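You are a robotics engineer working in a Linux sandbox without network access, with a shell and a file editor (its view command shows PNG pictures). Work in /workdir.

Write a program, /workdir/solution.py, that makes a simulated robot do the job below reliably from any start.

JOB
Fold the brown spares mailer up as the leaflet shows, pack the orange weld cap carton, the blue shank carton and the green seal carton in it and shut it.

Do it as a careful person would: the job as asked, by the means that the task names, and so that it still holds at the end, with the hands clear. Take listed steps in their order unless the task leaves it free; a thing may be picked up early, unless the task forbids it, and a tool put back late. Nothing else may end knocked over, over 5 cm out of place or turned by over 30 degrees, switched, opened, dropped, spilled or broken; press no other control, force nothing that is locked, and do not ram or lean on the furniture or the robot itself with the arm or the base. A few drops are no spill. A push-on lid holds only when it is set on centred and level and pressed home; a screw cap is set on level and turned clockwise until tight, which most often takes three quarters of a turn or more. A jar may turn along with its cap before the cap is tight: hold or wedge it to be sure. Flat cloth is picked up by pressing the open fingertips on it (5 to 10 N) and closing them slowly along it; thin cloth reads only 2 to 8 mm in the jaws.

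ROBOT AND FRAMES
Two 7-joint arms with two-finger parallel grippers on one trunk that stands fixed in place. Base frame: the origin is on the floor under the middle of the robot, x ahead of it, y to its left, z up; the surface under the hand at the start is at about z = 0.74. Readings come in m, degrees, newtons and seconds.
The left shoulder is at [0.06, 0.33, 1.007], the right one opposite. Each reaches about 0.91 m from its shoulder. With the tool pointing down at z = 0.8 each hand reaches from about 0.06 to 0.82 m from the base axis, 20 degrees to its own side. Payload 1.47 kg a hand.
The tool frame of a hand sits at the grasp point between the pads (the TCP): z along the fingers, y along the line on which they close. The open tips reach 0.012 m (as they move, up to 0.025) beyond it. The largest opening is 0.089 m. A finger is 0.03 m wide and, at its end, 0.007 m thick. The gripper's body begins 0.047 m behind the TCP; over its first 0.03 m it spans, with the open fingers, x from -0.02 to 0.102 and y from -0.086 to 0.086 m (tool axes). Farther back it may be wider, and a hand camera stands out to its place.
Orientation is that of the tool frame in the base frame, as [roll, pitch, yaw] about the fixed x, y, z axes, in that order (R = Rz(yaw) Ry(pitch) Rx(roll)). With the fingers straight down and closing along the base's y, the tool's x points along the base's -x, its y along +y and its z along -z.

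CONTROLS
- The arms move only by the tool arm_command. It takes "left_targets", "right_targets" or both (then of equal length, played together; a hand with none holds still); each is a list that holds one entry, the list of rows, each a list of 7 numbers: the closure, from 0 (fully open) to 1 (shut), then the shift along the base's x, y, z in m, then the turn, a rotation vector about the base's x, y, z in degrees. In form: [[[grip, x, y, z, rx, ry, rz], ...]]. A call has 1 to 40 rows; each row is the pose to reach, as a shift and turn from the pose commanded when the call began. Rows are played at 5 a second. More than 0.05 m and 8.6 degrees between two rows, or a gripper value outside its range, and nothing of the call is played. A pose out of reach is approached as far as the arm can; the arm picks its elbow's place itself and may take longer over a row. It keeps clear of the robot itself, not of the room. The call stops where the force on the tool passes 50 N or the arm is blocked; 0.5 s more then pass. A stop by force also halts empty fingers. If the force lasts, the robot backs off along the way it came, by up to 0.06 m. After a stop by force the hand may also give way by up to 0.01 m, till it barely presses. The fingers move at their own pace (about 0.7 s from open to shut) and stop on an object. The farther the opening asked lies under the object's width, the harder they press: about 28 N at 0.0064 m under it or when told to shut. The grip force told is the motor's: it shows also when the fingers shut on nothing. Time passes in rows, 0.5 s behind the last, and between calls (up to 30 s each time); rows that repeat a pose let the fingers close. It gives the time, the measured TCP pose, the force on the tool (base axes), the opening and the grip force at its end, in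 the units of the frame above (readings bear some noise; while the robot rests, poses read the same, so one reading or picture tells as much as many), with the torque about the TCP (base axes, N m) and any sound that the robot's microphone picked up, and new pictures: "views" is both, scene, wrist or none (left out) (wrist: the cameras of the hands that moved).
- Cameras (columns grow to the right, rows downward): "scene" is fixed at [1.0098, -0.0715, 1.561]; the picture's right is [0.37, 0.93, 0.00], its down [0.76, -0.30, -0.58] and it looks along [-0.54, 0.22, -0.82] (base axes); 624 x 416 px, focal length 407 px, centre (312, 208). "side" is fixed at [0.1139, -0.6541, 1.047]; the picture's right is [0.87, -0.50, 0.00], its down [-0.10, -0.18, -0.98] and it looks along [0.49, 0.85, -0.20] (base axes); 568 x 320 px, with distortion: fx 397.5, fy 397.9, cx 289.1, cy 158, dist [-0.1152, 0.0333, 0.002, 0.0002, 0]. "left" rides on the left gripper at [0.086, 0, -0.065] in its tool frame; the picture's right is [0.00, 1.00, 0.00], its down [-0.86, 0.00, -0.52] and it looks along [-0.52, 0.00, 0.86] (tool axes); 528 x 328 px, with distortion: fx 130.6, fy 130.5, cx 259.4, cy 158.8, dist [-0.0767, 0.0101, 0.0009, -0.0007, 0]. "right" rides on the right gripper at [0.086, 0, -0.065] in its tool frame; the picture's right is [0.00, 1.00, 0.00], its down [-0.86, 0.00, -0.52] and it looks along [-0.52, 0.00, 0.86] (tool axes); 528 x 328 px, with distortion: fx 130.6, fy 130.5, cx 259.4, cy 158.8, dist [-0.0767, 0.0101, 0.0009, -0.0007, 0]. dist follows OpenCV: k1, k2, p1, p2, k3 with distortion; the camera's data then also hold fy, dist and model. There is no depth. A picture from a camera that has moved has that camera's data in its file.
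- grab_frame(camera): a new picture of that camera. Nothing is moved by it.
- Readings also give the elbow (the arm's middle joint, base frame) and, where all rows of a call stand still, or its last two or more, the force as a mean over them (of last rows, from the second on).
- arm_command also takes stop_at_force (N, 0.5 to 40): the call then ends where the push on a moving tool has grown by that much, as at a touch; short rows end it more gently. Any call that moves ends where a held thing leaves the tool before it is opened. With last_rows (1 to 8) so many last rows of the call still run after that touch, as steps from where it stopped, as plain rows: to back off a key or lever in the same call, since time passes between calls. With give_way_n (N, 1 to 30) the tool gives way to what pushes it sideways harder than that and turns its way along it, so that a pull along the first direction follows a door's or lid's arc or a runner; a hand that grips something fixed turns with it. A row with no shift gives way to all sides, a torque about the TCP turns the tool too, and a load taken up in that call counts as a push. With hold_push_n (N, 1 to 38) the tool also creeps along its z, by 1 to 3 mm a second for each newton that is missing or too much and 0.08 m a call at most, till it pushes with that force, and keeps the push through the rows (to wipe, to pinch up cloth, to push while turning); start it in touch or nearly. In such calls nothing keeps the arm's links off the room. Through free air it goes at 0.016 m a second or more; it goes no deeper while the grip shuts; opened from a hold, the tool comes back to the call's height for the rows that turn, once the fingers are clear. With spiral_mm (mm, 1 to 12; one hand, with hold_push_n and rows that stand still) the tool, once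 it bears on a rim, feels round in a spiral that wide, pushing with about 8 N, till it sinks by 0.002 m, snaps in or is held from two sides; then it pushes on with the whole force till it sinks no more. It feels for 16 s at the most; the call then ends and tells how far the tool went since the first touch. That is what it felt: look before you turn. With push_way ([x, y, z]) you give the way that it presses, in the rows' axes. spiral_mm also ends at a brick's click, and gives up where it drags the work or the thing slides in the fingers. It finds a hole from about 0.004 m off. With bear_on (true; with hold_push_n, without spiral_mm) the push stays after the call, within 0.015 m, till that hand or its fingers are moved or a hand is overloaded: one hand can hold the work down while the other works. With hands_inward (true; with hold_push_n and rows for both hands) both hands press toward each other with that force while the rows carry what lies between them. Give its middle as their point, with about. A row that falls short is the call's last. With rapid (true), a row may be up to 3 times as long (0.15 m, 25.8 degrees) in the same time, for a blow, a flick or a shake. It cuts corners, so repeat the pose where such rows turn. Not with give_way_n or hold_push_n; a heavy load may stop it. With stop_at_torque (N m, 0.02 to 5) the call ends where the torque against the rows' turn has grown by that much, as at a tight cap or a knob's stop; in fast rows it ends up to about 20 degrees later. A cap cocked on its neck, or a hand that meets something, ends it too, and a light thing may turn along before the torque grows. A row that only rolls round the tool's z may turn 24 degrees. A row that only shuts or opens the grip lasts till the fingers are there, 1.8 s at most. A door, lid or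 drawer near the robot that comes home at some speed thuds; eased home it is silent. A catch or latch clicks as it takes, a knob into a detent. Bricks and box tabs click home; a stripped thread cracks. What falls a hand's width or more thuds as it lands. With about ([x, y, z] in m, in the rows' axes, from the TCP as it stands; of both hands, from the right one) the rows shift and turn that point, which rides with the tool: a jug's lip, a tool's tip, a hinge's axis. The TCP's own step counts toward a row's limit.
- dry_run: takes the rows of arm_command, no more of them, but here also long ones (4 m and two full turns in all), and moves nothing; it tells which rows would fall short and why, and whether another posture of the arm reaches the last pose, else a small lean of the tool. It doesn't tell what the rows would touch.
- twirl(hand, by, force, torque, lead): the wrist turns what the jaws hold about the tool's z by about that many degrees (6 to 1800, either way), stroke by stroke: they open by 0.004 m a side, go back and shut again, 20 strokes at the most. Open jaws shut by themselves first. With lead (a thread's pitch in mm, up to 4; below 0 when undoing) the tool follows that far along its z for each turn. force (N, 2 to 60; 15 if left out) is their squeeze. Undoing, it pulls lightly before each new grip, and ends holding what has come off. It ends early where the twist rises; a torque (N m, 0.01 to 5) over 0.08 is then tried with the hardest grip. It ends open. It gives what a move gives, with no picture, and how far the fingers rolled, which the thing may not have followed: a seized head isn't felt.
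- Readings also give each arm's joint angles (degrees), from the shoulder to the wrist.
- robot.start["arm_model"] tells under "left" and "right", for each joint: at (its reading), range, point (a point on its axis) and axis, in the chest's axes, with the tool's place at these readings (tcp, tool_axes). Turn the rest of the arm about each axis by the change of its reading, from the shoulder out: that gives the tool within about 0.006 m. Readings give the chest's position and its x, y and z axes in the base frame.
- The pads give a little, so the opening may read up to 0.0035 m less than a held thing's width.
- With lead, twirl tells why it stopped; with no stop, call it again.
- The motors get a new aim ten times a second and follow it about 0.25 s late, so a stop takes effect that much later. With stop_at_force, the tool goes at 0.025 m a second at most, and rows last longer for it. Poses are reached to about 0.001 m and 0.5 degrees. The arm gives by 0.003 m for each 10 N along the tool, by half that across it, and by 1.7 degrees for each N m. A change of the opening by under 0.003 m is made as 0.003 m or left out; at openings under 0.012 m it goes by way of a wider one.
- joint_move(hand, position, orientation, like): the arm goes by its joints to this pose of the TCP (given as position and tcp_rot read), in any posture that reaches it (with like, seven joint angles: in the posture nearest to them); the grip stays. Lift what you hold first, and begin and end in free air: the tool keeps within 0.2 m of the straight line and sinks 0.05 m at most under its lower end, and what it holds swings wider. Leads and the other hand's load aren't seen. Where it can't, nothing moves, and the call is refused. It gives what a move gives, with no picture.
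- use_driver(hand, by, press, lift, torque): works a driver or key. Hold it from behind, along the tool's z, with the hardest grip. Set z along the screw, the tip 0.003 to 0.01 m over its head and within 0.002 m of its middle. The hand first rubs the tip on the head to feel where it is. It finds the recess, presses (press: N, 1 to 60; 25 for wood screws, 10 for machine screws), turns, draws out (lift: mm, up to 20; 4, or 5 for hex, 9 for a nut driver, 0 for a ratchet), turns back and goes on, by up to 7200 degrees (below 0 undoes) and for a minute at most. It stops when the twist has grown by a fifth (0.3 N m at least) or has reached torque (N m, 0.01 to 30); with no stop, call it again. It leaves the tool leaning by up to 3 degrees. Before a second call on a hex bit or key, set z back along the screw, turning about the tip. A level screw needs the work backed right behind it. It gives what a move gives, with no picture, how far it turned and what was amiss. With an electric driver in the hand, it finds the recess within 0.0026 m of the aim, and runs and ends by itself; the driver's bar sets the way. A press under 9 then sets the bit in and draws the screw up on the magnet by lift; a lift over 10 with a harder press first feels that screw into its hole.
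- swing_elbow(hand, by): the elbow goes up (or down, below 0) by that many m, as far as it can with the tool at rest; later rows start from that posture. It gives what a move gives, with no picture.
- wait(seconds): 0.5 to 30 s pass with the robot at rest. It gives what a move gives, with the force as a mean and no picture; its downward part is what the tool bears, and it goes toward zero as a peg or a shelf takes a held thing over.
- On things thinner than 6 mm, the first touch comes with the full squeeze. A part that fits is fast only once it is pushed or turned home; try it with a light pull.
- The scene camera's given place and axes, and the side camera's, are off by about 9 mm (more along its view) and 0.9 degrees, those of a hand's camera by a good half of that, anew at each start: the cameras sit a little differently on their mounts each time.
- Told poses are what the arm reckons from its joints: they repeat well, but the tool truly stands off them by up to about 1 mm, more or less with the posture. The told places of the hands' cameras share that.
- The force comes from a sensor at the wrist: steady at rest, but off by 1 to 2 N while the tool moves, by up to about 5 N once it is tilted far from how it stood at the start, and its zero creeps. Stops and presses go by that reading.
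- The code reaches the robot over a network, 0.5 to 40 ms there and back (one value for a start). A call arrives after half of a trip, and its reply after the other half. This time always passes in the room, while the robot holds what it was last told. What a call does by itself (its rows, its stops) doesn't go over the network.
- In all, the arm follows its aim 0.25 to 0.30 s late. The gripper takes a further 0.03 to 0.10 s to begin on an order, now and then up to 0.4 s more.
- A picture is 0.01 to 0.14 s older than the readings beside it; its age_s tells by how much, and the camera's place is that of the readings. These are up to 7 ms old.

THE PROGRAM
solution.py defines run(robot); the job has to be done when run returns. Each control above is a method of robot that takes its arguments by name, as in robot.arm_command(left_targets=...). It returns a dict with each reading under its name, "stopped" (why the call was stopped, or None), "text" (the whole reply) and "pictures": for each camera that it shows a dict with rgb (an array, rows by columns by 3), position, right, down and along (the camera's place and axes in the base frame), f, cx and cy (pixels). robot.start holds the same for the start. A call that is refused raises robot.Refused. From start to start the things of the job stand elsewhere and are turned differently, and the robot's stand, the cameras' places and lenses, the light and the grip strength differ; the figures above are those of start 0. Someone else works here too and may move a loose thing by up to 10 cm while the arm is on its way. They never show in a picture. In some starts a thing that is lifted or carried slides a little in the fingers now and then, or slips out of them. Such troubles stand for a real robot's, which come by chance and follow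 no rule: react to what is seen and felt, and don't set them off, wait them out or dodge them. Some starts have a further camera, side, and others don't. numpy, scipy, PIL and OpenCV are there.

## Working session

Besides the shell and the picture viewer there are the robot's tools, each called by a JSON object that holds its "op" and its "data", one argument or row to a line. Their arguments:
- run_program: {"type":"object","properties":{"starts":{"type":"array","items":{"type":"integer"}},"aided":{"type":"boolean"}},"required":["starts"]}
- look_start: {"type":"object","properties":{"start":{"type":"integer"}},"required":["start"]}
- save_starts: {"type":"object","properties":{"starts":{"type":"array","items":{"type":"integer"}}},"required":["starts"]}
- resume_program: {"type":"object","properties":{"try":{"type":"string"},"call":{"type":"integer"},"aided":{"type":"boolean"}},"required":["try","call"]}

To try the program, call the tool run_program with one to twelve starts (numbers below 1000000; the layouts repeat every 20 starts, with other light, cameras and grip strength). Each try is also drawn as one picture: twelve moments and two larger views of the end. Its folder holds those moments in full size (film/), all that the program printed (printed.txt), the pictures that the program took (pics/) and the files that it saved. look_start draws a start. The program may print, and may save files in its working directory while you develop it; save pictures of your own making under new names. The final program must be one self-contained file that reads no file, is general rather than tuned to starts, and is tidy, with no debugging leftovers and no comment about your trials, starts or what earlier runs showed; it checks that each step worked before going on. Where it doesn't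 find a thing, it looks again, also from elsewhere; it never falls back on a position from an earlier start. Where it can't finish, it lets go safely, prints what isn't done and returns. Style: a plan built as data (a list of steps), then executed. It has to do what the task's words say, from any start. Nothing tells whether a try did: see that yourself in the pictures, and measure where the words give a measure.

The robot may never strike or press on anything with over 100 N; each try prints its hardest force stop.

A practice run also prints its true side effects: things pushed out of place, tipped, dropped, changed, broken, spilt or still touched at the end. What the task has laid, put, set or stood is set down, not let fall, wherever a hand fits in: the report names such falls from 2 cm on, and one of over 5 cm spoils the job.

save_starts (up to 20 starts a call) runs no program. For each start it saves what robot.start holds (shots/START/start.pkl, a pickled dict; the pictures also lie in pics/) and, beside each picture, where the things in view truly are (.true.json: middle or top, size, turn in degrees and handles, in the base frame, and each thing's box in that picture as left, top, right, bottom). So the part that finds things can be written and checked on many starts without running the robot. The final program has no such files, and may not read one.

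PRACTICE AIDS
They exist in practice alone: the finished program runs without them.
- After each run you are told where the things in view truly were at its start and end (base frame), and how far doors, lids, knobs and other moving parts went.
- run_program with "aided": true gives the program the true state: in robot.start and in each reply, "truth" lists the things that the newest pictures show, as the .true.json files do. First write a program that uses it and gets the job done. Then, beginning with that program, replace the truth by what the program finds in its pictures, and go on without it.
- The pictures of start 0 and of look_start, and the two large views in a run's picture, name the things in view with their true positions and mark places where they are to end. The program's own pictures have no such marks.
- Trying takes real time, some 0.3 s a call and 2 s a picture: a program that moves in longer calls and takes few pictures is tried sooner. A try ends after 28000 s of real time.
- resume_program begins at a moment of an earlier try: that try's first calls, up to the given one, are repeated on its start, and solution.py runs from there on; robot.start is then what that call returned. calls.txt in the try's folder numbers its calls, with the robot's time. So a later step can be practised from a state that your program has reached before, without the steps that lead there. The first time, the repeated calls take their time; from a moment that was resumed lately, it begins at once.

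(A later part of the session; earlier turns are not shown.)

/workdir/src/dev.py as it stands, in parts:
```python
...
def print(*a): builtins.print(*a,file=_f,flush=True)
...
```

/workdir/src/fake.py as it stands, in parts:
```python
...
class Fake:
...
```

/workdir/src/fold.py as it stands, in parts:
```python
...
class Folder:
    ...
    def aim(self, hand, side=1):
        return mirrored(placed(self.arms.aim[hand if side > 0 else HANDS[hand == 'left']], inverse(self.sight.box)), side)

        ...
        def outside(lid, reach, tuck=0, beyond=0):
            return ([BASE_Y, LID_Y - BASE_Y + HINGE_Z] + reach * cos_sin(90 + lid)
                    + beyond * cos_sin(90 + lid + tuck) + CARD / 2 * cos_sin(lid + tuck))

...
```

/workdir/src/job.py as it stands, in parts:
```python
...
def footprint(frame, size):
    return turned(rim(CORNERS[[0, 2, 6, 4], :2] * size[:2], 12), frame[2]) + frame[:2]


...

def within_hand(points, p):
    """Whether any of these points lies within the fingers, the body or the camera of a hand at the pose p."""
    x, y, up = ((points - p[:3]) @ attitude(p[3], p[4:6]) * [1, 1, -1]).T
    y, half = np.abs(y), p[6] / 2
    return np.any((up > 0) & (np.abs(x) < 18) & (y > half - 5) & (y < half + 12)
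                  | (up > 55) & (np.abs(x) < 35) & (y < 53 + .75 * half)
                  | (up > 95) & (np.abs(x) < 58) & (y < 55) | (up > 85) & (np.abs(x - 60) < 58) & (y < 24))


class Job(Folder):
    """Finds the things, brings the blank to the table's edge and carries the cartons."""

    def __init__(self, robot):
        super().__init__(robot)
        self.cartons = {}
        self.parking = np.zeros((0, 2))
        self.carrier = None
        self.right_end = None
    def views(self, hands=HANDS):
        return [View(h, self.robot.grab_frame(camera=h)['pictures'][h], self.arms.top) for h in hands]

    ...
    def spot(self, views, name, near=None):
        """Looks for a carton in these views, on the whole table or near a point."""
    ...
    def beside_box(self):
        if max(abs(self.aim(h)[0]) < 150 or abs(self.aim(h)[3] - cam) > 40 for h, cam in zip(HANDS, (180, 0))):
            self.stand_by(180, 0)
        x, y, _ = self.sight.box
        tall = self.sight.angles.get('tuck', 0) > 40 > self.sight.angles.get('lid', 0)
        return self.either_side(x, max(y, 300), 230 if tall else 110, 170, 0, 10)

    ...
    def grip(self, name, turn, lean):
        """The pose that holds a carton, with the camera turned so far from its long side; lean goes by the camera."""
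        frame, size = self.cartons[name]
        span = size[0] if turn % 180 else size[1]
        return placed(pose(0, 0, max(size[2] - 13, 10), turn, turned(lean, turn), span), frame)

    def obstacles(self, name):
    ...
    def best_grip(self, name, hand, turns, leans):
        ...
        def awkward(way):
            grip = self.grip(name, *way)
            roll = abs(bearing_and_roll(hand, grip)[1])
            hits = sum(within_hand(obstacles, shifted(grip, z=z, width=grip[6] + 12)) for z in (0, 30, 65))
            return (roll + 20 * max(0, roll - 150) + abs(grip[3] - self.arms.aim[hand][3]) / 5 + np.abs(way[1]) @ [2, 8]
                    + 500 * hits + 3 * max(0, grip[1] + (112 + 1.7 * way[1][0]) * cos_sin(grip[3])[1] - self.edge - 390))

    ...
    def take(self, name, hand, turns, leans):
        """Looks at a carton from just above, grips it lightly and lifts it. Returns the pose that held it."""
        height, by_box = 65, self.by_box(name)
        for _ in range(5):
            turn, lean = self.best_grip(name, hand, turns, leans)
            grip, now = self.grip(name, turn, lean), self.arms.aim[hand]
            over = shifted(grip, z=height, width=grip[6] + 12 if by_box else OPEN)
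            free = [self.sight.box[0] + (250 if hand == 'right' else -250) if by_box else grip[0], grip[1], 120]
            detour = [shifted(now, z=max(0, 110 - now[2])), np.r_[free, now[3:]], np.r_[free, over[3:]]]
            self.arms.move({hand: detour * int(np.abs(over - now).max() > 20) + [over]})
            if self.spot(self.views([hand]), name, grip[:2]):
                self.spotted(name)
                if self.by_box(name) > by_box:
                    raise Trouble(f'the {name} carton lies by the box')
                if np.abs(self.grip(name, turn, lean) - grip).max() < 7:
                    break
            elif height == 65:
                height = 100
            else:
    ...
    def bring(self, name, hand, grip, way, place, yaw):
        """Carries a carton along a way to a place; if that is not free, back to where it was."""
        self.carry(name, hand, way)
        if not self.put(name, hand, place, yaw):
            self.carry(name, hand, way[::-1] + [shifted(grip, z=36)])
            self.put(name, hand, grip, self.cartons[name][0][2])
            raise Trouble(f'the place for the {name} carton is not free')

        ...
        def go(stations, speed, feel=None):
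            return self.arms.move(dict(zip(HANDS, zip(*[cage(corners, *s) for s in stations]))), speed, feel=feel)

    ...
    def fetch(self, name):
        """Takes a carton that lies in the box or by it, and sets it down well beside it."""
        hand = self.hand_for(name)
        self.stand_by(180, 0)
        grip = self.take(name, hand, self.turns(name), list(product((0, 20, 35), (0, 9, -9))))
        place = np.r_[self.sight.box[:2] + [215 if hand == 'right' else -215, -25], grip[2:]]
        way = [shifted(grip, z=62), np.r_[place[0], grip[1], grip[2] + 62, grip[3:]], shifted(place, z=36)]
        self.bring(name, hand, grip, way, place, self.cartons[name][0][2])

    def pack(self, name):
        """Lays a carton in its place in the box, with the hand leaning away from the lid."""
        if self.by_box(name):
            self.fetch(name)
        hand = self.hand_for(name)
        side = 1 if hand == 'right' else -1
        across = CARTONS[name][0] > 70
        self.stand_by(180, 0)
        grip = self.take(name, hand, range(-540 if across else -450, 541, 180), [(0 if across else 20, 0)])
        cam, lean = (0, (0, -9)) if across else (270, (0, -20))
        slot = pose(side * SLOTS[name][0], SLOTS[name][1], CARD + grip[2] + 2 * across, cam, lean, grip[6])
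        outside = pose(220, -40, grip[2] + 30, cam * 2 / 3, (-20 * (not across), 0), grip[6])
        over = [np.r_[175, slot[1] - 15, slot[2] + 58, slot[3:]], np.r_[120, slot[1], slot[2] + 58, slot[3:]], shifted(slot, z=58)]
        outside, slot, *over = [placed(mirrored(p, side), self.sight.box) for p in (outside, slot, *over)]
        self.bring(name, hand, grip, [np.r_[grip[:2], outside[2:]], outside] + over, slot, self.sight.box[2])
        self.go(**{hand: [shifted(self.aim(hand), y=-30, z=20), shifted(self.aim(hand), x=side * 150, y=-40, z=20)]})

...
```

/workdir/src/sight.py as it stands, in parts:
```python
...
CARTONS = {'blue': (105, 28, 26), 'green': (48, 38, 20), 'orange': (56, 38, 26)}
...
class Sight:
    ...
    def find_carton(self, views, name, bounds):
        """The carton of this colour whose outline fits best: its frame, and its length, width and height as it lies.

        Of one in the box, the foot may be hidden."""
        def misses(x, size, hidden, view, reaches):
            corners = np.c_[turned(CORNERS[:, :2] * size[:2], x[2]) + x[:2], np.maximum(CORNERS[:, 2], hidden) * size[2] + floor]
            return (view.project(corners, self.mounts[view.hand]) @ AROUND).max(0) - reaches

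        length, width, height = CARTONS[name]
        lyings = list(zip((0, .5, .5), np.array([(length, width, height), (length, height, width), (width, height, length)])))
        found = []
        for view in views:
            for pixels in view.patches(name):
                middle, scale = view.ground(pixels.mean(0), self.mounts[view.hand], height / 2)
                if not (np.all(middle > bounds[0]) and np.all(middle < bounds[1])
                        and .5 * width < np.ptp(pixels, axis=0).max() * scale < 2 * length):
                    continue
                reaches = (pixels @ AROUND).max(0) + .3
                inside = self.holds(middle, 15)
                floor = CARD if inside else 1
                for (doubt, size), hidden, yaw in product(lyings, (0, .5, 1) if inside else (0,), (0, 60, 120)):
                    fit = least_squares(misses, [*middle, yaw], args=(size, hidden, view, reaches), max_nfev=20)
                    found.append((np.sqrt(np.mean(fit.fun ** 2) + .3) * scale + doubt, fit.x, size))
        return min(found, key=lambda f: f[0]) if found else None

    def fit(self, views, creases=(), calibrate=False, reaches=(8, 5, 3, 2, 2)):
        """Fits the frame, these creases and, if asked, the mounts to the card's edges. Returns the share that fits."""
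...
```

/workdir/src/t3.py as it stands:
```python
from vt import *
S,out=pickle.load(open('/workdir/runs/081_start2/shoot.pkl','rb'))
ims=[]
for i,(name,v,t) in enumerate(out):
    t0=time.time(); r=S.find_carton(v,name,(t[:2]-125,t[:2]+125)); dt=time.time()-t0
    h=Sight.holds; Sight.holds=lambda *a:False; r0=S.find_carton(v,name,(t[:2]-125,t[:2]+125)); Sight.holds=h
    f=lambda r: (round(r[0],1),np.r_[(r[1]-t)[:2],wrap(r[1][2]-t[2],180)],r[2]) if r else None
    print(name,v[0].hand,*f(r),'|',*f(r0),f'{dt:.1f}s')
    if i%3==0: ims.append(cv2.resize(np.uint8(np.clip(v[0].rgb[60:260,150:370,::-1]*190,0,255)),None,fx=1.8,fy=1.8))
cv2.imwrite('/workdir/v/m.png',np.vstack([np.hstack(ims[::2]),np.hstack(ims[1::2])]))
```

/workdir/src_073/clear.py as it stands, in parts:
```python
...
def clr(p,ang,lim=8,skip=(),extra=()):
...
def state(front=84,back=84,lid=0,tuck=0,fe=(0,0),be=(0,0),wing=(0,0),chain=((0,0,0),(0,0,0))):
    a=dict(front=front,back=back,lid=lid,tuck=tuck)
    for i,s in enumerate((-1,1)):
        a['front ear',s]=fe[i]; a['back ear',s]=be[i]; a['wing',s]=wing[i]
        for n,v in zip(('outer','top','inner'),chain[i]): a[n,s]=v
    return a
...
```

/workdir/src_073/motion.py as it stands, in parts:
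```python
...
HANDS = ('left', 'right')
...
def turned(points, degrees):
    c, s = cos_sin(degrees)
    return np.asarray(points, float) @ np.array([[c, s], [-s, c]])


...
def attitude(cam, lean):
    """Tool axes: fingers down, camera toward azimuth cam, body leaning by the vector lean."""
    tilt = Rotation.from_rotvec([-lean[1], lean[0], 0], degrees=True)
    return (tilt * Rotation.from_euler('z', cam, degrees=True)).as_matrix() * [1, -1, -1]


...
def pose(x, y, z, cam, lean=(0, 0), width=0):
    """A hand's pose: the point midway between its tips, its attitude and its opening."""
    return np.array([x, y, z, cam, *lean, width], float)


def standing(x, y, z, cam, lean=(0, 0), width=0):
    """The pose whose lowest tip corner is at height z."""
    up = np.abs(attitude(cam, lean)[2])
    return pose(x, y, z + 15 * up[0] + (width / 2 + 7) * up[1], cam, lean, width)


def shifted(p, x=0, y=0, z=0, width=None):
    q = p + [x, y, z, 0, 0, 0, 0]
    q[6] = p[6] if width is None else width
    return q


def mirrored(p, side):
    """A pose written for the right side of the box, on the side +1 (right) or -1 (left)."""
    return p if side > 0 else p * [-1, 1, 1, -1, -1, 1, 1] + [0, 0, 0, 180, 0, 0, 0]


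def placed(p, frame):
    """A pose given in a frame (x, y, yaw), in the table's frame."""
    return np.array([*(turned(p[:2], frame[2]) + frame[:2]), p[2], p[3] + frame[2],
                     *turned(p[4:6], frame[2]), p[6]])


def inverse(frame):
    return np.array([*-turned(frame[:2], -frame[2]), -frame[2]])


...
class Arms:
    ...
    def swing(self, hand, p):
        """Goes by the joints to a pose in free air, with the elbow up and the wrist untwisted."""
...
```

View /workdir/v/m.png

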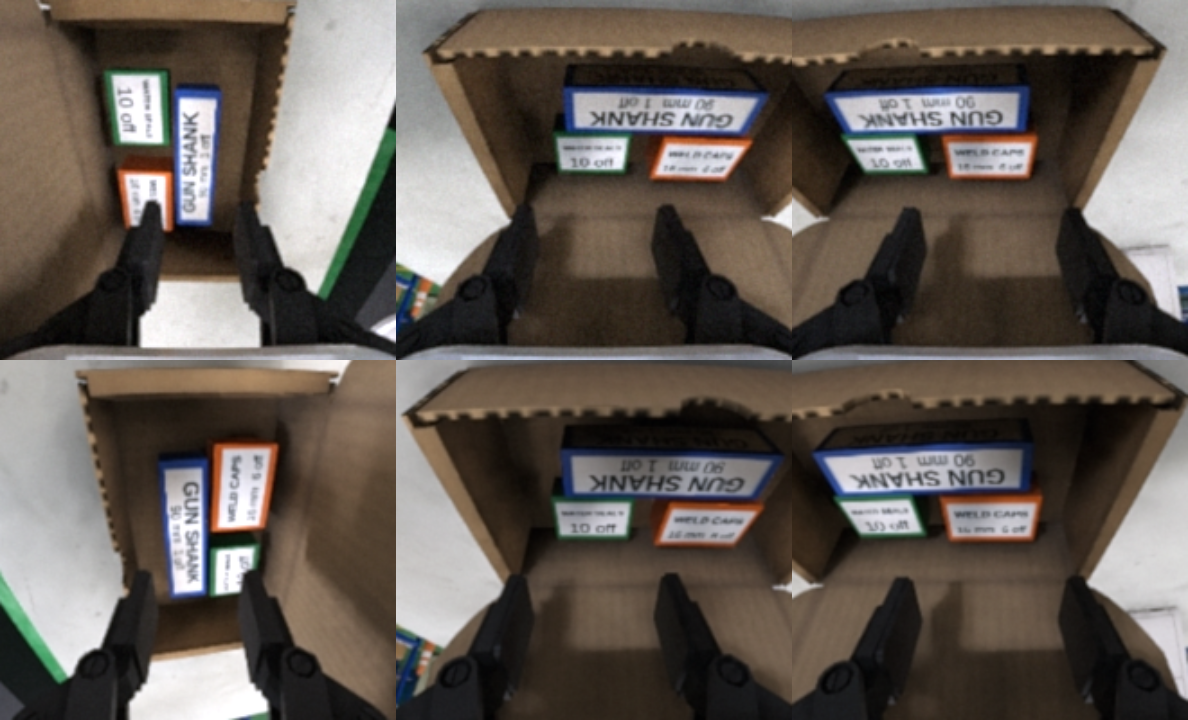

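```bash
cd /workdir/src; python3 - <<'E'
p='sight.py'; s=open(p).read()
s=s.replace("* scale + doubt, fit.x, size))","* scale + doubt * (1 + 2 * hidden), fit.x, size))")
open(p,'w').write(s)
p='job.py'; s=open(p).read()
old=s[s.index("        outside = pose(220, -40"):s.index("        self.go(**{hand: [shifted(self.aim(hand), y=-30")]
new='''        outside = pose(300, -40, grip[2] + 36, cam * 2 / 3, (-20 * (not across), 0), grip[6])
        over = [np.r_[175, slot[1] - 15, slot[2] + 58, slot[3:]], np.r_[120, slot[1], slot[2] + 58, slot[3:]], shifted(slot, z=58)]
        outside, slot, *over = [placed(mirrored(p, side), self.sight.box) for p in (outside, slot, *over)]
        clear = shifted(grip, x=side * max(0, side * (outside[0] - grip[0])), z=36)
        self.bring(name, hand, grip, [clear, outside] + over, slot, self.sight.box[2])
'''
s=s.replace(old,new)
open(p,'w').write(s)
E
python3 t3.py | cut -d'|' -f1 | tail -6
cat > t2.py <<'E'
from fake import *
import clear,collections
from clear import clr,state
ang=state(90,90,1,0,(90,90),(90,90),(0,0),((90,90,90),(90,90,90)))
rng=np.random.default_rng(int(sys.argv[1])); hits=[]
class K(J):
    pass
def watch(j):
    mv=j.arms.move
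    def move(paths,*a,**k):
        for h,path in paths.items():
            P=np.vstack([j.arms.aim[h],*path])
            for a_,b in zip(P,P[1:]):
                n=int(max(np.abs(b-a_)[:3].max()/25,np.abs(b-a_)[3]/12))+1
                for q in np.linspace(a_,b,n+1)[1:]:
                    l=placed(q,inverse(j.sight.box))
                    if np.hypot(*l[:2])>330 or l[2]>215: continue
                    c=clr(l,ang,2)
                    if c: hits.append((h,np.int32(l).tolist(),c))
        return mv(paths,*a,**k)
    j.arms.move=move
for it in range(int(sys.argv[2])):
    f=Fake(); j=K(f); j.edge=rng.choice([187,287,387]); j.sight.box=np.array([-20,max(400,j.edge+99),rng.uniform(-6,6)]); j.sight.angles=ang
    for h,sd in zip(HANDS,(-1,1)): j.arms.swing(h,mirrored(pose(270,400,260,0),sd))
    j.beside_box(); watch(j); hits.clear()
    name=rng.choice(list(CARTONS)); size=np.array(CARTONS[name]); kind=rng.choice(['far','by','in'])
    while 1:
        sd=rng.choice([-1,1]); yaw=rng.uniform(-90,90) if kind=='far' else rng.normal(0,12)+90*(rng.random()<.2)
        l={'far':(sd*rng.uniform(270,440),rng.uniform(-100,180)),'by':(sd*rng.uniform(110,260),rng.uniform(-45,40)),'in':(rng.uniform(-70,70),rng.uniform(-35,35))}[kind]
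        fp=job.footprint(np.array([*l,yaw]),size)
        if kind=='in' and (np.abs(fp)<[85,52]).all() or kind!='in' and np.abs(fp[:,0]).min()>96: break
    j.cartons={k:(np.array([-450,200.+100*i,0]),np.array(CARTONS[k])) for i,k in enumerate(CARTONS)}
    j.cartons[name]=(placed(pose(*l,0,yaw),j.sight.box)[[0,1,3]],size)
    try: j.pack(name)
    except Trouble as e: print(e)
    if hits or f.bad: print(name,kind,np.int32([*l,yaw]),len(hits),hits[:1],hits[-1:],f.bad[:1])
E
for i in 1 2 3 4; do python3 t2.py $i 25 > /tmp/t2_$i.txt & done; wait; cat /tmp/t2_*.txt | cut -c1-250; nproc
```

```text
orange left 1.9 [-0.4  4.6  3.2] [56 38 26] 
orange left 2.2 [-0.7  5.9  3. ] [56 38 26] 
orange left 2.1 [0.5 4.8 2.6] [56 38 26] 
orange right 1.8 [-0.6  3.6  4. ] [56 38 26] 
orange right 2.1 [-1.1  5.   2.4] [56 38 26] 
orange right 1.8 [-0.3  2.8  3.2] [56 38 26] 
green far [-323   18   80] 2 [('left', [35, 25, 11, -90, 0, -20, 45], 'knuckle/top+:2 knuckle/inner+:2')] [('left', [35, 25, 12, -90, 0, -20, 57], 'knuckle/top+:1 knuckle/inner+:1')] []
orange in [-33  17  -1] 3 [('left', [-33, 17, 13, -91, 0, -19, 68], 'knuckle/outer-:1 knuckle/top-:-1 knuckle/inner-:-1')] [('left', [-33, 25, 15, -90, 0, -20, 65], 'knuckle/top-:2 knuckle/inner-:2')] []
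blue far [393  51  83] 1 [('right', [0, -15, 17, 0, 0, -9, 37], 'tip/front:2')] [('right', [0, -15, 17, 0, 0, -9, 37], 'tip/front:2')] []
blue by [178 -39  24] 1 [('right', [0, -15, 17, 0, 0, -9, 37], 'tip/front:2')] [('right', [0, -15, 17, 0, 0, -9, 37], 'tip/front:2')] []
green by [232  13  -1] 2 [('right', [34, 25, 11, 270, 0, -20, 45], 'knuckle/top+:2 knuckle/inner+:2')] [('right', [34, 25, 12, 270, 0, -20, 57], 'knuckle/top+:1 knuckle/inner+:1')] []
orange by [-151  -44  -12] 1 [('left', [-33, 25, 15, -90, 0, -20, 65], 'knuckle/top-:2 knuckle/inner-:2')] [('left', [-33, 25, 15, -90, 0, -20, 65], 'knuckle/top-:2 knuckle/inner-:2')] []
orange by [-182   31    2] 1 [('left', [-32, 25, 15, -90, 0, -20, 65], 'knuckle/top-:2 knuckle/inner-:2')] [('left', [-32, 25, 15, -90, 0, -20, 65], 'knuckle/top-:2 knuckle/inner-:2')] []
blue by [225 -27 -17] 1 [('right', [0, -15, 17, 0, 0, -9, 37], 'tip/front:2')] [('right', [0, -15, 17, 0, 0, -9, 37], 'tip/front:2')] []
orange far [-387  -49  -32] 1 [('left', [-33, 25, 15, -90, 0, -20, 65], 'knuckle/top-:2 knuckle/inner-:2')] [('left', [-33, 25, 15, -90, 0, -20, 65], 'knuckle/top-:2 knuckle/inner-:2')] []
blue in [-22   3 -17] 19 [('left', [-135, 6, 99, -17, 30, -18, 40], 'knuckle/lid:1 knuckle/tuck:2')] [('left', [0, -15, 17, 180, 0, -8, 37], 'tip/front:2')] []
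blue far [-282  -27  -43] 1 [('left', [0, -15, 17, 180, 0, -9, 37], 'tip/front:2')] [('left', [0, -15, 17, 180, 0, -9, 37], 'tip/front:2')] []
green by [-177  -13    7] 2 [('left', [35, 25, 11, -90, 0, -19, 45], 'knuckle/top+:2 knuckle/inner+:2')] [('left', [35, 25, 12, -90, 0, -19, 57], 'knuckle/top+:1 knuckle/inner+:1')] []
blue in [-28  18 -13] 20 [('left', [-127, 14, 96, -13, 0, 0, 40], 'knuckle/wing-:1')] [('left', [0, -15, 17, 180, 0, -9, 37], 'tip/front:2')] []
orange far [-320  137  -17] 1 [('left', [-32, 25, 15, -90, 0, -20, 65], 'knuckle/top-:2 knuckle/inner-:2')] [('left', [-32, 25, 15, -90, 0, -20, 65], 'knuckle/top-:2 knuckle/inner-:2')] []
blue in [  9 -23  -3] 5 [('right', [82, -19, 90, 176, 0, 0, 40], 'knuckle/tuck:2')] [('right', [0, -15, 17, 0, 0, -9, 37], 'tip/front:2')] []
orange far [391 -22 -64] 1 [('right', [-33, 25, 15, 270, 0, -20, 65], 'knuckle/top-:2 knuckle/inner-:2')] [('right', [-33, 25, 15, 270, 0, -20, 65], 'knuckle/top-:2 knuckle/inner-:2')] []
blue by [250 -43   4] 1 [('right', [0, -15, 17, 0, 0, -9, 37], 'tip/front:2')] [('right', [0, -15, 17, 0, 0, -9, 37], 'tip/front:2')] []
orange by [-207    6   -2] 1 [('left', [-32, 25, 15, -90, 0, -20, 65], 'knuckle/top-:2 knuckle/inner-:2')] [('left', [-32, 25, 15, -90, 0, -20, 65], 'knuckle/top-:2 knuckle/inner-:2')] []
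blue far [-283  -39  -86] 1 [('left', [0, -15, 17, 180, 0, -9, 37], 'tip/front:2')] [('left', [0, -15, 17, 180, 0, -9, 37], 'tip/front:2')] []
green in [10 21 16] 8 [('right', [81, 28, 88, 286, -2, -21, 60], 'tip/wing+:1')] [('right', [35, 25, 12, 270, 0, -20, 57], 'knuckle/top+:1 knuckle/inner+:1')] []
blue by [136   8 103] 1 [('right', [0, -15, 17, 0, 0, -8, 37], 'tip/front:2')] [('right', [0, -15, 17, 0, 0, -8, 37], 'tip/front:2')] []
green far [-306  118    7] 2 [('left', [35, 25, 11, -90, 0, -20, 45], 'knuckle/top+:2 knuckle/inner+:2')] [('left', [35, 25, 12, -90, 0, -20, 57], 'knuckle/top+:1 knuckle/inner+:1')] []
blue in [-19  31   5] 25 [('left', [-181, 30, 107, 5, 0, 0, 40], 'cam/tuck:1')] [('left', [0, -14, 17, 180, 0, -9, 37], 'tip/front:2')] []
orange by [150 -20   6] 1 [('right', [-33, 25, 15, 270, 0, -20, 65], 'knuckle/top-:2 knuckle/inner-:2')] [('right', [-33, 25, 15, 270, 0, -20, 65], 'knuckle/top-:2 knuckle/inner-:2')] []
orange far [-324   51  -50] 1 [('left', [-33, 25, 15, -90, 0, -20, 65], 'knuckle/top-:2 knuckle/inner-:2')] [('left', [-33, 25, 15, -90, 0, -20, 65], 'knuckle/top-:2 knuckle/inner-:2')] []
blue by [-255   13   -3] 1 [('left', [0, -15, 17, 180, 0, -9, 37], 'tip/front:2')] [('left', [0, -15, 17, 180, 0, -9, 37], 'tip/front:2')] []
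green by [214 -35   4] 2 [('right', [35, 25, 11, 270, 0, -20, 45], 'knuckle/top+:2 knuckle/inner+:2')] [('right', [35, 25, 12, 270, 0, -20, 57], 'knuckle/top+:1 knuckle/inner+:1')] []
green in [54  7  2] 10 [('right', [54, 7, 60, 272, 0, -19, 60], 'tip/outer+:1 tip/top+:1 tip/inner+:1')] [('right', [35, 25, 12, 270, 0, -19, 57], 'knuckle/top+:1 knuckle/inner+:1')] []
green by [224 -10  14] 2 [('right', [34, 24, 11, 270, 0, -20, 45], 'knuckle/top+:2 knuckle/inner+:2')] [('right', [34, 24, 12, 270, 0, -20, 57], 'knuckle/top+:1 knuckle/inner+:1')] []
blue far [-411  -72  -86] 1 [('left', [0, -15, 17, 180, 0, -9, 37], 'tip/front:2')] [('left', [0, -15, 17, 180, 0, -9, 37], 'tip/front:2')] []
orange far [356 170  21] 1 [('right', [-33, 25, 15, 270, 0, -20, 65], 'knuckle/top-:2 knuckle/inner-:2')] [('right', [-33, 25, 15, 270, 0, -20, 65], 'knuckle/top-:2 knuckle/inner-:2')] []
blue far [320 -97 -87] 1 [('right', [0, -14, 17, 0, 0, -9, 37], 'tip/front:2')] [('right', [0, -14, 17, 0, 0, -9, 37], 'tip/front:2')] []
green far [-332   46  -19] 2 [('left', [35, 24, 11, -90, 0, -20, 45], 'knuckle/top+:2 knuckle/inner+:2')] [('left', [35, 24, 12, -90, 0, -20, 57], 'knuckle/top+:1 knuckle/inner+:1')] []
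blue far [-433  -83   73] 1 [('left', [0, -15, 17, 180, 0, -9, 37], 'tip/front:2')] [('left', [0, -15, 17, 180, 0, -9, 37], 'tip/front:2')] []
blue far [417 122  72] 1 [('right', [0, -15, 17, 0, 0, -9, 37], 'tip/front:2')] [('right', [0, -15, 17, 0, 0, -9, 37], 'tip/front:2')] []
blue far [-406  130   -9] 1 [('left', [0, -15, 17, 180, 0, -9, 37], 'tip/front:2')] [('left', [0, -15, 17, 180, 0, -9, 37], 'tip/front:2')] []
green in [12  8 20] 2 [('right', [35, 24, 11, 270, 0, -20, 45], 'knuckle/top+:2 knuckle/inner+:2')] [('right', [35, 24, 12, 270, 0, -20, 57], 'knuckle/top+:1 knuckle/inner+:1')] [('right', 3, 38, [15, -26, 0, 164, 9, 23, 176], [404.0, -233.0, 880.0])
orange in [24  0 11] 2 [('right', [24, 0, 13, 281, 3, -19, 68], 'knuckle/top+:1 knuckle/inner+:2')] [('right', [-33, 25, 15, 270, 0, -20, 65], 'knuckle/top-:2 knuckle/inner-:2')] [('right', 3, 39, [16, -28, 0, 167, 0, 21, -179], [395.0, -232.0, 878.0
blue in [22  3  3] 19 [('right', [90, -2, 90, 183, 0, 0, 40], 'knuckle/lid:-1 knuckle/tuck:-1 knuckle/wing+:0')] [('right', [0, -15, 17, 0, 0, -9, 37], 'tip/front:2')] []
orange by [-226  -33   -6] 1 [('left', [-32, 25, 15, -90, 0, -19, 65], 'knuckle/top-:2 knuckle/inner-:2')] [('left', [-32, 25, 15, -90, 0, -19, 65], 'knuckle/top-:2 knuckle/inner-:2')] []
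blue by [-225   11   69] 1 [('left', [0, -15, 17, 180, 0, -9, 37], 'tip/front:2')] [('left', [0, -15, 17, 180, 0, -9, 37], 'tip/front:2')] []
green in [-12  19   1] 6 [('left', [-12, 19, 10, -88, 9, -19, 60], 'tip/base:-1 tip/table:-1')] [('left', [35, 25, 12, -90, 0, -20, 57], 'knuckle/top+:1 knuckle/inner+:1')] []
orange by [-164    7    0] 1 [('left', [-33, 25, 15, -90, 0, -20, 65], 'knuckle/top-:2 knuckle/inner-:2')] [('left', [-33, 25, 15, -90, 0, -20, 65], 'knuckle/top-:2 knuckle/inner-:2')] []
green in [42  8 -4] 6 [('right', [42, 8, 10, 265, -10, -19, 60], 'tip/base:-1 tip/table:-1')] [('right', [35, 24, 12, 270, 0, -20, 57], 'knuckle/top+:1 knuckle/inner+:1')] []
blue in [ 6 31 -1] 26 [('right', [177, 26, 107, 178, 0, 0, 40], 'cam/tuck:-0')] [('right', [0, -15, 17, 0, 0, -9, 37], 'tip/front:2')] []
orange far [358  -9 -18] 1 [('right', [-33, 25, 15, 270, 0, -19, 65], 'knuckle/top-:2 knuckle/inner-:2')] [('right', [-33, 25, 15, 270, 0, -19, 65], 'knuckle/top-:2 knuckle/inner-:2')] []
green far [365 -44  89] 2 [('right', [35, 24, 11, 270, 0, -20, 45], 'knuckle/top+:2 knuckle/inner+:2')] [('right', [35, 24, 12, 270, 0, -20, 57], 'knuckle/top+:1 knuckle/inner+:1')] []
orange by [-181  -26   -9] 1 [('left', [-32, 25, 15, -90, 0, -19, 65], 'knuckle/top-:2 knuckle/inner-:2')] [('left', [-32, 25, 15, -90, 0, -19, 65], 'knuckle/top-:2 knuckle/inner-:2')] []
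blue by [-221   -7  -10] 1 [('left', [0, -14, 17, 180, 0, -9, 37], 'tip/front:2')] [('left', [0, -14, 17, 180, 0, -9, 37], 'tip/front:2')] []
blue far [-346  138  -68] 1 [('left', [0, -15, 17, 180, 0, -9, 37], 'tip/front:2')] [('left', [0, -15, 17, 180, 0, -9, 37], 'tip/front:2')] []
blue far [286  21  14] 1 [('right', [0, -14, 17, 0, 0, -9, 37], 'tip/front:2')] [('right', [0, -14, 17, 0, 0, -9, 37], 'tip/front:2')] []
green by [-207   14   -8] 4 [('left', [-207, 14, 34, 81, 2, 19, 64], 'knuckle/wing-:1')] [('left', [35, 25, 12, -90, 0, -20, 57], 'knuckle/top+:1 knuckle/inner+:1')] []
orange far [-369   31   70] 1 [('left', [-32, 25, 15, -90, 0, -20, 65], 'knuckle/top-:2 knuckle/inner-:2')] [('left', [-32, 25, 15, -90, 0, -20, 65], 'knuckle/top-:2 knuckle/inner-:2')] []
blue by [218 -26   6] 1 [('right', [0, -15, 17, 0, 0, -9, 37], 'tip/front:2')] [('right', [0, -15, 17, 0, 0, -9, 37], 'tip/front:2')] []
orange in [-49  13   0] 7 [('left', [-49, 13, 46, -89, 0, -19, 68], 'tip/back ear-:2 tip/outer-:-1 tip/top-:-1 tip/inner-:-1')] [('left', [-33, 25, 15, -90, 0, -20, 65], 'knuckle/top-:2 knuckle/inner-:2')] []
blue far [-337   71   11] 1 [('left', [0, -15, 17, 180, 0, -9, 37], 'tip/front:2')] [('left', [0, -15, 17, 180, 0, -9, 37], 'tip/front:2')] []
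green by [-201   37   79] 2 [('left', [35, 25, 11, -90, 0, -20, 45], 'knuckle/top+:2 knuckle/inner+:2')] [('left', [35, 25, 12, -90, 0, -20, 57], 'knuckle/top+:1 knuckle/inner+:1')] []
blue far [-306  140  -55] 1 [('left', [0, -15, 17, 180, 0, -9, 37], 'tip/front:2')] [('left', [0, -15, 17, 180, 0, -9, 37], 'tip/front:2')] []
orange far [-390  -85    8] 1 [('left', [-33, 25, 15, -90, 0, -20, 65], 'knuckle/top-:2 knuckle/inner-:2')] [('left', [-33, 25, 15, -90, 0, -20, 65], 'knuckle/top-:2 knuckle/inner-:2')] []
orange far [354 -64 -54] 1 [('right', [-33, 24, 15, 270, 0, -20, 65], 'knuckle/top-:2 knuckle/inner-:2')] [('right', [-33, 24, 15, 270, 0, -20, 65], 'knuckle/top-:2 knuckle/inner-:2')] []
blue far [-336    6   43] 1 [('left', [0, -14, 17, 180, 0, -8, 37], 'tip/front:2')] [('left', [0, -14, 17, 180, 0, -8, 37], 'tip/front:2')] []
green far [365 108  75] 2 [('right', [35, 25, 11, 270, 0, -19, 45], 'knuckle/top+:2 knuckle/inner+:2')] [('right', [35, 25, 12, 270, 0, -19, 57], 'knuckle/top+:1 knuckle/inner+:1')] []
orange by [-202    4   24] 1 [('left', [-33, 24, 15, -90, 0, -20, 65], 'knuckle/top-:2 knuckle/inner-:2')] [('left', [-33, 24, 15, -90, 0, -20, 65], 'knuckle/top-:2 knuckle/inner-:2')] []
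green in [-11  11  -6] 6 [('left', [-11, 11, 10, -96, 6, -20, 60], 'tip/base:-1 tip/table:-1')] [('left', [34, 25, 12, -90, 0, -19, 57], 'knuckle/top+:1 knuckle/inner+:1')] []
orange in [-13 -16  88] 2 [('left', [-216, -7, 13, -1, 19, 0, 72], 'cam/front ear-:1 cam/outer-:-1 cam/top-:-1 cam/inner-:-0')] [('left', [-32, 25, 15, -90, 0, -20, 65], 'knuckle/top-:2 knuckle/inner-:2')] []
orange in [52  4  1] 7 [('right', [52, 4, 46, 271, 0, -19, 68], 'tip/outer+:-1 tip/top+:-1 tip/inner+:-1')] [('right', [-33, 25, 15, 270, 0, -19, 65], 'knuckle/top-:2 knuckle/inner-:2')] []
orange by [-241   13    2] 1 [('left', [-32, 25, 15, -90, 0, -20, 65], 'knuckle/top-:2 knuckle/inner-:2')] [('left', [-32, 25, 15, -90, 0, -20, 65], 'knuckle/top-:2 knuckle/inner-:2')] []
green by [190  27 -14] 2 [('right', [35, 24, 11, 270, 0, -20, 45], 'knuckle/top+:2 knuckle/inner+:2')] [('right', [35, 24, 12, 270, 0, -20, 57], 'knuckle/top+:1 knuckle/inner+:1')] []
green far [417 145 -75] 2 [('right', [35, 25, 11, 270, 0, -20, 45], 'knuckle/top+:2 knuckle/inner+:2')] [('right', [35, 25, 12, 270, 0, -20, 57], 'knuckle/top+:1 knuckle/inner+:1')] []
green far [-297   36   28] 2 [('left', [35, 24, 11, -90, 0, -20, 45], 'knuckle/top+:2 knuckle/inner+:2')] [('left', [35, 24, 12, -90, 0, -20, 57], 'knuckle/top+:1 knuckle/inner+:1')] []
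green by [135   7   1] 3 [('right', [215, -22, 8, 1, 34, 1, 35], 'tip/table:-0')] [('right', [35, 25, 12, 270, 0, -20, 57], 'knuckle/top+:1 knuckle/inner+:1')] []
blue far [340  99 -53] 1 [('right', [0, -15, 17, 0, 0, -9, 37], 'tip/front:2')] [('right', [0, -15, 17, 0, 0, -9, 37], 'tip/front:2')] []
green in [ 44 -20  -6] 4 [('right', [44, -20, 26, 263, -8, 0, 60], 'tip/top+:1 tip/inner+:-1')] [('right', [35, 25, 12, 270, 0, -20, 57], 'knuckle/top+:1 knuckle/inner+:1')] []
green by [194 -28   6] 2 [('right', [35, 25, 11, 270, 0, -20, 45], 'knuckle/top+:2 knuckle/inner+:2')] [('right', [35, 25, 12, 270, 0, -20, 57], 'knuckle/top+:1 knuckle/inner+:1')] []
green far [-293  -60  -31] 2 [('left', [35, 25, 11, -90, 0, -20, 45], 'knuckle/top+:2 knuckle/inner+:2')] [('left', [35, 25, 12, -90, 0, -20, 57], 'knuckle/top+:1 knuckle/inner+:1')] []
orange in [ 6 28  7] 3 [('right', [6, 28, 13, 277, 4, -34, 68], 'tip/base:2 knuckle/top+:1 knuckle/inner+:2')] [('right', [-32, 25, 15, 270, 0, -20, 65], 'knuckle/top-:2 knuckle/inner-:2')] []
green far [332 171  87] 2 [('right', [35, 25, 11, 270, 0, -20, 45], 'knuckle/top+:2 knuckle/inner+:2')] [('right', [35, 25, 12, 270, 0, -20, 57], 'knuckle/top+:1 knuckle/inner+:1')] []
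orange far [-353   40    0] 1 [('left', [-32, 25, 15, -90, 0, -19, 65], 'knuckle/top-:2 knuckle/inner-:2')] [('left', [-32, 25, 15, -90, 0, -19, 65], 'knuckle/top-:2 knuckle/inner-:2')] []
green by [181 -26   2] 2 [('right', [35, 25, 11, 270, 0, -20, 45], 'knuckle/top+:2 knuckle/inner+:2')] [('right', [35, 25, 12, 270, 0, -20, 57], 'knuckle/top+:1 knuckle/inner+:1')] []
blue by [-167   17   -7] 1 [('left', [0, -15, 17, 180, 0, -9, 37], 'tip/front:2')] [('left', [0, -15, 17, 180, 0, -9, 37], 'tip/front:2')] []
green in [56 -7  0] 8 [('right', [56, -7, 43, 270, 0, 0, 60], 'tip/front ear+:-1 tip/outer+:-1 tip/top+:-0 tip/inner+:-1')] [('right', [35, 25, 12, 270, 0, -20, 57], 'knuckle/top+:1 knuckle/inner+:1')] []
blue in [ 17 -18   2] 6 [('right', [17, -18, 78, 182, 0, 0, 40], 'knuckle/lid:1 knuckle/tuck:1')] [('right', [0, -15, 17, 0, 0, -8, 37], 'tip/front:2')] []
green in [-23   9  -3] 6 [('left', [-23, 9, 10, -93, 7, -20, 60], 'tip/base:-1 tip/table:-1')] [('left', [35, 25, 12, -90, 0, -20, 57], 'knuckle/top+:1 knuckle/inner+:1')] []
green far [-282    7  -49] 2 [('left', [35, 25, 11, -90, 0, -20, 45], 'knuckle/top+:2 knuckle/inner+:2')] [('left', [35, 25, 12, -90, 0, -20, 57], 'knuckle/top+:1 knuckle/inner+:1')] []
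green far [285 -58  15] 2 [('right', [35, 25, 11, 270, 0, -20, 45], 'knuckle/top+:2 knuckle/inner+:2')] [('right', [35, 25, 12, 270, 0, -20, 57], 'knuckle/top+:1 knuckle/inner+:1')] []
green in [34  6  0] 6 [('right', [34, 6, 10, 269, -9, -19, 60], 'tip/base:-1 tip/table:-1')] [('right', [34, 25, 12, 270, 0, -20, 57], 'knuckle/top+:1 knuckle/inner+:1')] []
green by [163   8  25] 2 [('right', [34, 25, 11, 270, 0, -20, 45], 'knuckle/top+:2 knuckle/inner+:2')] [('right', [34, 25, 12, 270, 0, -20, 57], 'knuckle/top+:1 knuckle/inner+:1')] []
green far [433 -35 -46] 2 [('right', [35, 25, 11, 270, 0, -20, 45], 'knuckle/top+:2 knuckle/inner+:2')] [('right', [35, 25, 12, 270, 0, -20, 57], 'knuckle/top+:1 knuckle/inner+:1')] []
orange by [-227  -39    0] 1 [('left', [-33, 25, 15, -90, 0, -20, 65], 'knuckle/top-:2 knuckle/inner-:2')] [('left', [-33, 25, 15, -90, 0, -20, 65], 'knuckle/top-:2 knuckle/inner-:2')] []
orange by [-165  -21    0] 1 [('left', [-33, 25, 15, -90, 0, -20, 65], 'knuckle/top-:2 knuckle/inner-:2')] [('left', [-33, 25, 15, -90, 0, -20, 65], 'knuckle/top-:2 knuckle/inner-:2')] []
orange by [235 -19  98] 1 [('right', [-33, 25, 15, 270, 0, -20, 65], 'knuckle/top-:2 knuckle/inner-:2')] [('right', [-33, 25, 15, 270, 0, -20, 65], 'knuckle/top-:2 knuckle/inner-:2')] []
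blue in [25 15  1] 19 [('right', [115, 11, 94, 181, 0, 0, 40], 'knuckle/wing+:1')] [('right', [0, -15, 17, 0, 0, -9, 37], 'tip/front:2')] []
orange far [400 107 -29] 1 [('right', [-33, 25, 15, 270, 0, -20, 65], 'knuckle/top-:2 knuckle/inner-:2')] [('right', [-33, 25, 15, 270, 0, -20, 65], 'knuckle/top-:2 knuckle/inner-:2')] []
orange in [36  8 33] 7 [('right', [36, 8, 29, 213, -24, -26, 50], 'knuckle/front:-0 cam/front:-1')] [('right', [-33, 25, 15, 270, 0, -20, 65], 'knuckle/top-:2 knuckle/inner-:2')] []
orange in [ 26 -25  -4] 1 [('right', [-32, 25, 15, 270, 0, -20, 65], 'knuckle/top-:2 knuckle/inner-:2')] [('right', [-32, 25, 15, 270, 0, -20, 65], 'knuckle/top-:2 knuckle/inner-:2')] []
green by [-191  -17  -18] 2 [('left', [35, 25, 11, -90, 0, -20, 45], 'knuckle/top+:2 knuckle/inner+:2')] [('left', [35, 25, 12, -90, 0, -20, 57], 'knuckle/top+:1 knuckle/inner+:1')] []
blue far [385 156 -73] 1 [('right', [0, -15, 17, 0, 0, -9, 37], 'tip/front:2')] [('right', [0, -15, 17, 0, 0, -9, 37], 'tip/front:2')] []
green in [-49  22 -10] 9 [('left', [-49, 22, 60, -100, -3, -19, 60], 'tip/top-:1 tip/inner-:1')] [('left', [35, 24, 12, -90, 0, -20, 57], 'knuckle/top+:1 knuckle/inner+:1')] [('left', 3, 38, [7, -7, 0, 147, 6, 20, 175], [504.0, 272.0, 880.0])]
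blue far [-343   40   27] 1 [('left', [0, -15, 17, 180, 0, -8, 37], 'tip/front:2')] [('left', [0, -15, 17, 180, 0, -8, 37], 'tip/front:2')] []
orange by [244 -40  88] 1 [('right', [-33, 25, 15, 270, 0, -20, 65], 'knuckle/top-:2 knuckle/inner-:2')] [('right', [-33, 25, 15, 270, 0, -20, 65], 'knuckle/top-:2 knuckle/inner-:2')] []
2
```

```bash
cd /workdir/src; python3 - <<'E'
p='job.py'; s=open(p).read()
old=s[s.index("def within_hand"):s.index("class Job(Folder)")]
new='''def within_hand(points, p):
    """How many of these points lie in or close to the fingers, the body or the camera of a hand at the pose p."""
    x, y, up = ((points - p[:3]) @ attitude(p[3], p[4:6]) * [1, 1, -1]).T
    y, half = np.abs(y), p[6] / 2
    return np.sum((up > 0) & (np.abs(x) < 18) & (y > half - 5) & (y < half + 12)
                  | (up > 55) & (np.abs(x) < 35) & (y < 60 + .75 * half)
                  | (up > 95) & (np.abs(x) < 58) & (y < 60) | (up > 85) & (np.abs(x - 60) < 58) & (y < 30))


'''
s=s.replace(old,new)
s=s.replace("+ 500 * hits +","+ 30 * hits +")
s=s.replace('''        return placed(pose(0, 0, max(size[2] - 13, 10), turn, turned(lean, turn), span), frame)
''','''        lowest = standing(0, 0, CARD + 2, 0, lean, span + 12)[2]
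        return placed(pose(0, 0, max(size[2] - 13, 10, lowest), turn, turned(lean, turn), span), frame)
''')
old=s[s.index("            free = [self.sight.box[0] + (250"):s.index("            if self.spot(self.views([hand]), name, grip[:2]):")]
new='''            before = shifted(over, y=-60 * by_box, z=120 - over[2])
            free = np.r_[self.sight.box[0] + (200 if hand == 'right' else -200) if by_box else grip[0], before[1:3]]
            detour = [shifted(now, y=-30 * by_box, z=max(0, 110 - now[2])), np.r_[free, now[3:]], np.r_[free, over[3:]], before]
            self.arms.move({hand: detour * int(np.abs(over - now).max() > 20) + [over]})
'''
s=s.replace(old,new)
old=s[s.index("        place = np.r_[self.sight.box[:2] + [215"):s.index("        self.bring(name, hand, grip, way, place, self.cartons[name][0][2])")]
new='''        out = (262 - CARTONS[name][0] / 2) * (1 if hand == 'right' else -1)
        place = np.r_[self.sight.box[:2] + [out, -30], grip[2:]]
        way = [shifted(grip, z=62), np.r_[grip[0], place[1], grip[2] + 62, grip[3:]], shifted(place, z=62)]
'''
s=s.replace(old,new)
s=s.replace("list(product((0, 20, 35), (0, 9, -9)))","list(product((0, 20, 35), (0, 9, -9, 18, -18)))")
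open(p,'w').write(s)
p='t2.py'; s=open(p).read()
s=s.replace("if c: hits.append","if c and not (abs(l[1]-25)<1.5 or abs(l[1]+15)<1.5) or c and l[2]>20: hits.append").replace("kind=rng.choice(['far','by','in'])","kind=rng.choice(['by','in','in'])").replace("hits[:1],hits[-1:],f.bad[:1])","hits[0][1:] if hits else '',f.bad[:1] or '')").replace("clr(l,ang,2)","clr(l,ang,1)")
open(p,'w').write(s)
E
for i in 1 2; do python3 t2.py $i 30 > /tmp/t2_$i.txt & done; wait; cat /tmp/t2_[12].txt | cut -c1-150
```

```text
green in [-53   8 -22] 2 ([-53, 8, 19, -22, 11, -24, 50], 'knuckle/front:-1') 
blue in [-10   6   2] 5 ([-10, 6, 82, 182, -19, -18, 40], 'knuckle/lid:0 knuckle/tuck:0') 
green in [-35 -17  -1] 0  [('left', 14, 2, [10, -11, 0, 146, 0, 45, -178], [425.0, 269.0, 872.0])]
blue in [-26 -13 -29] 3 ([-26, -13, 30, -29, 12, -17, 40], 'tip/front:-1') 
blue in [-15 -18  10] 4 ([-15, -18, 46, 10, 1, -8, 40], 'tip/front:-1') 
green in [40  7 11] 0  [('right', 14, 2, [15, -2, 0, 139, -5, 37, -177], [485.0, -225.0, 871.0])]
blue in [17  0  7] 2 ([17, 0, 17, 187, -17, -20, 40], 'knuckle/front:-1') 
blue in [-8  9  9] 5 ([-8, 9, 82, 189, -16, -21, 40], 'knuckle/tuck:-1') [('left', 4, 0, [34, 3, 0, 151, -48, 0, -174], [400.0, 35.0, 829.0])]
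green in [ 46  -9 -14] 2 ([46, -9, 31, 255, -13, -17, 60], 'tip/top+:-1 tip/inner+:-1') 
orange in [-39 -23   0] 2 ([-39, -23, 29, -89, 0, 0, 68], 'tip/top-:1 tip/inner-:0') 
orange in [-6 27 -2] 0  [('left', 14, 2, [9, -4, 0, 141, -1, 36, -176], [482.0, 265.0, 870.0])]
blue in [-18 -12  -5] 2 ([-18, -12, 13, -5, 19, -10, 40], 'tip/front:1 knuckle/front:-1') 
blue in [-15   0 -23] 2 ([-15, 0, 17, -23, 11, -24, 40], 'knuckle/front:-1') 
blue in [ 3 24  4] 7 ([3, 24, 82, 184, -18, -19, 40], 'tip/lid:-0 knuckle/lid:-1 body/lid:1 knuckle/tuck:-1 body/tuck:-1') 
blue in [-19 -14  -6] 1 ([-19, -14, 29, -6, 0, -8, 40], 'tip/front:1') 
orange in [-25  15  -9] 0  [('left', 4, 0, [16, -18, 0, 159, -2, 19, -176], [437.0, 222.0, 878.0])]
blue in [ 22   4 -29] 3 ([22, 4, 37, -29, 21, -32, 40], 'knuckle/front:1') [('right', 3, 14, [27, -4, 0, 142, -138, -4, -73], [416.0, -81.0, 879.0])]
blue in [-21   0   5] 2 ([-21, 0, 20, 185, -33, -21, 40], 'knuckle/front:-1 body/front:0') 
orange in [53 12  9] 4 ([53, 12, 46, 279, -14, -22, 68], 'tip/outer+:-0 tip/top+:-1 tip/inner+:1') [('right', 14, 4, [13, 4, 0, 129, 0, 47, -180], [50
orange in [46  0 -2] 2 ([46, 0, 46, 267, -18, -19, 68], 'tip/top+:1 tip/inner+:1') 
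orange in [ 46  -8 105] 3 ([46, -8, 31, 285, -3, -21, 50], 'tip/top+:0 tip/inner+:-1') 
blue in [-25 -31  -1] 5 ([-25, -31, 42, -1, 19, -18, 40], 'tip/front:-1') 
orange in [53  4 -6] 4 ([53, 4, 46, 263, -20, -17, 68], 'tip/top+:-1 tip/inner+:-1') 
green in [-48   1  -2] 2 ([-48, 1, 37, -92, 16, -20, 60], 'tip/top-:0 tip/inner-:-0') 
orange in [-20 -21  -8] 0  [('left', 9, 7, [11, 0, 0, 141, 0, 39, -178], [456.0, 254.0, 837.0])]
blue in [-20  10  25] 2 ([-20, 10, 20, 205, -23, -31, 40], 'knuckle/front:-1 body/front:1') [('left', 3, 10, [18, -49, 0, 182, 44, 20, 87], [342.0, 22
blue in [ -6 -15   6] 1 ([-6, -15, 29, 6, 0, -8, 40], 'tip/front:-0') 
orange in [-54  -4   0] 2 ([-54, -4, 19, 180, -19, -18, 50], 'tip/front:-1 knuckle/front:-1') 
orange in [ 7  9 18] 0  [('right', 13, 4, [20, -26, 0, 173, -3, 13, -175], [364.0, -216.0, 842.0])]
blue in [-12  19   1] 9 ([-12, 19, 82, 181, -19, -18, 40], 'knuckle/lid:-1 knuckle/tuck:-1') 
orange in [-51 -22   0] 5 ([-51, -22, 44, 180, -19, -18, 50], 'tip/front:-1') 
blue in [ 6 31 -1] 12 ([5, 11, 97, -1, 34, -18, 40], 'knuckle/lid:-1 knuckle/tuck:-1') 
```

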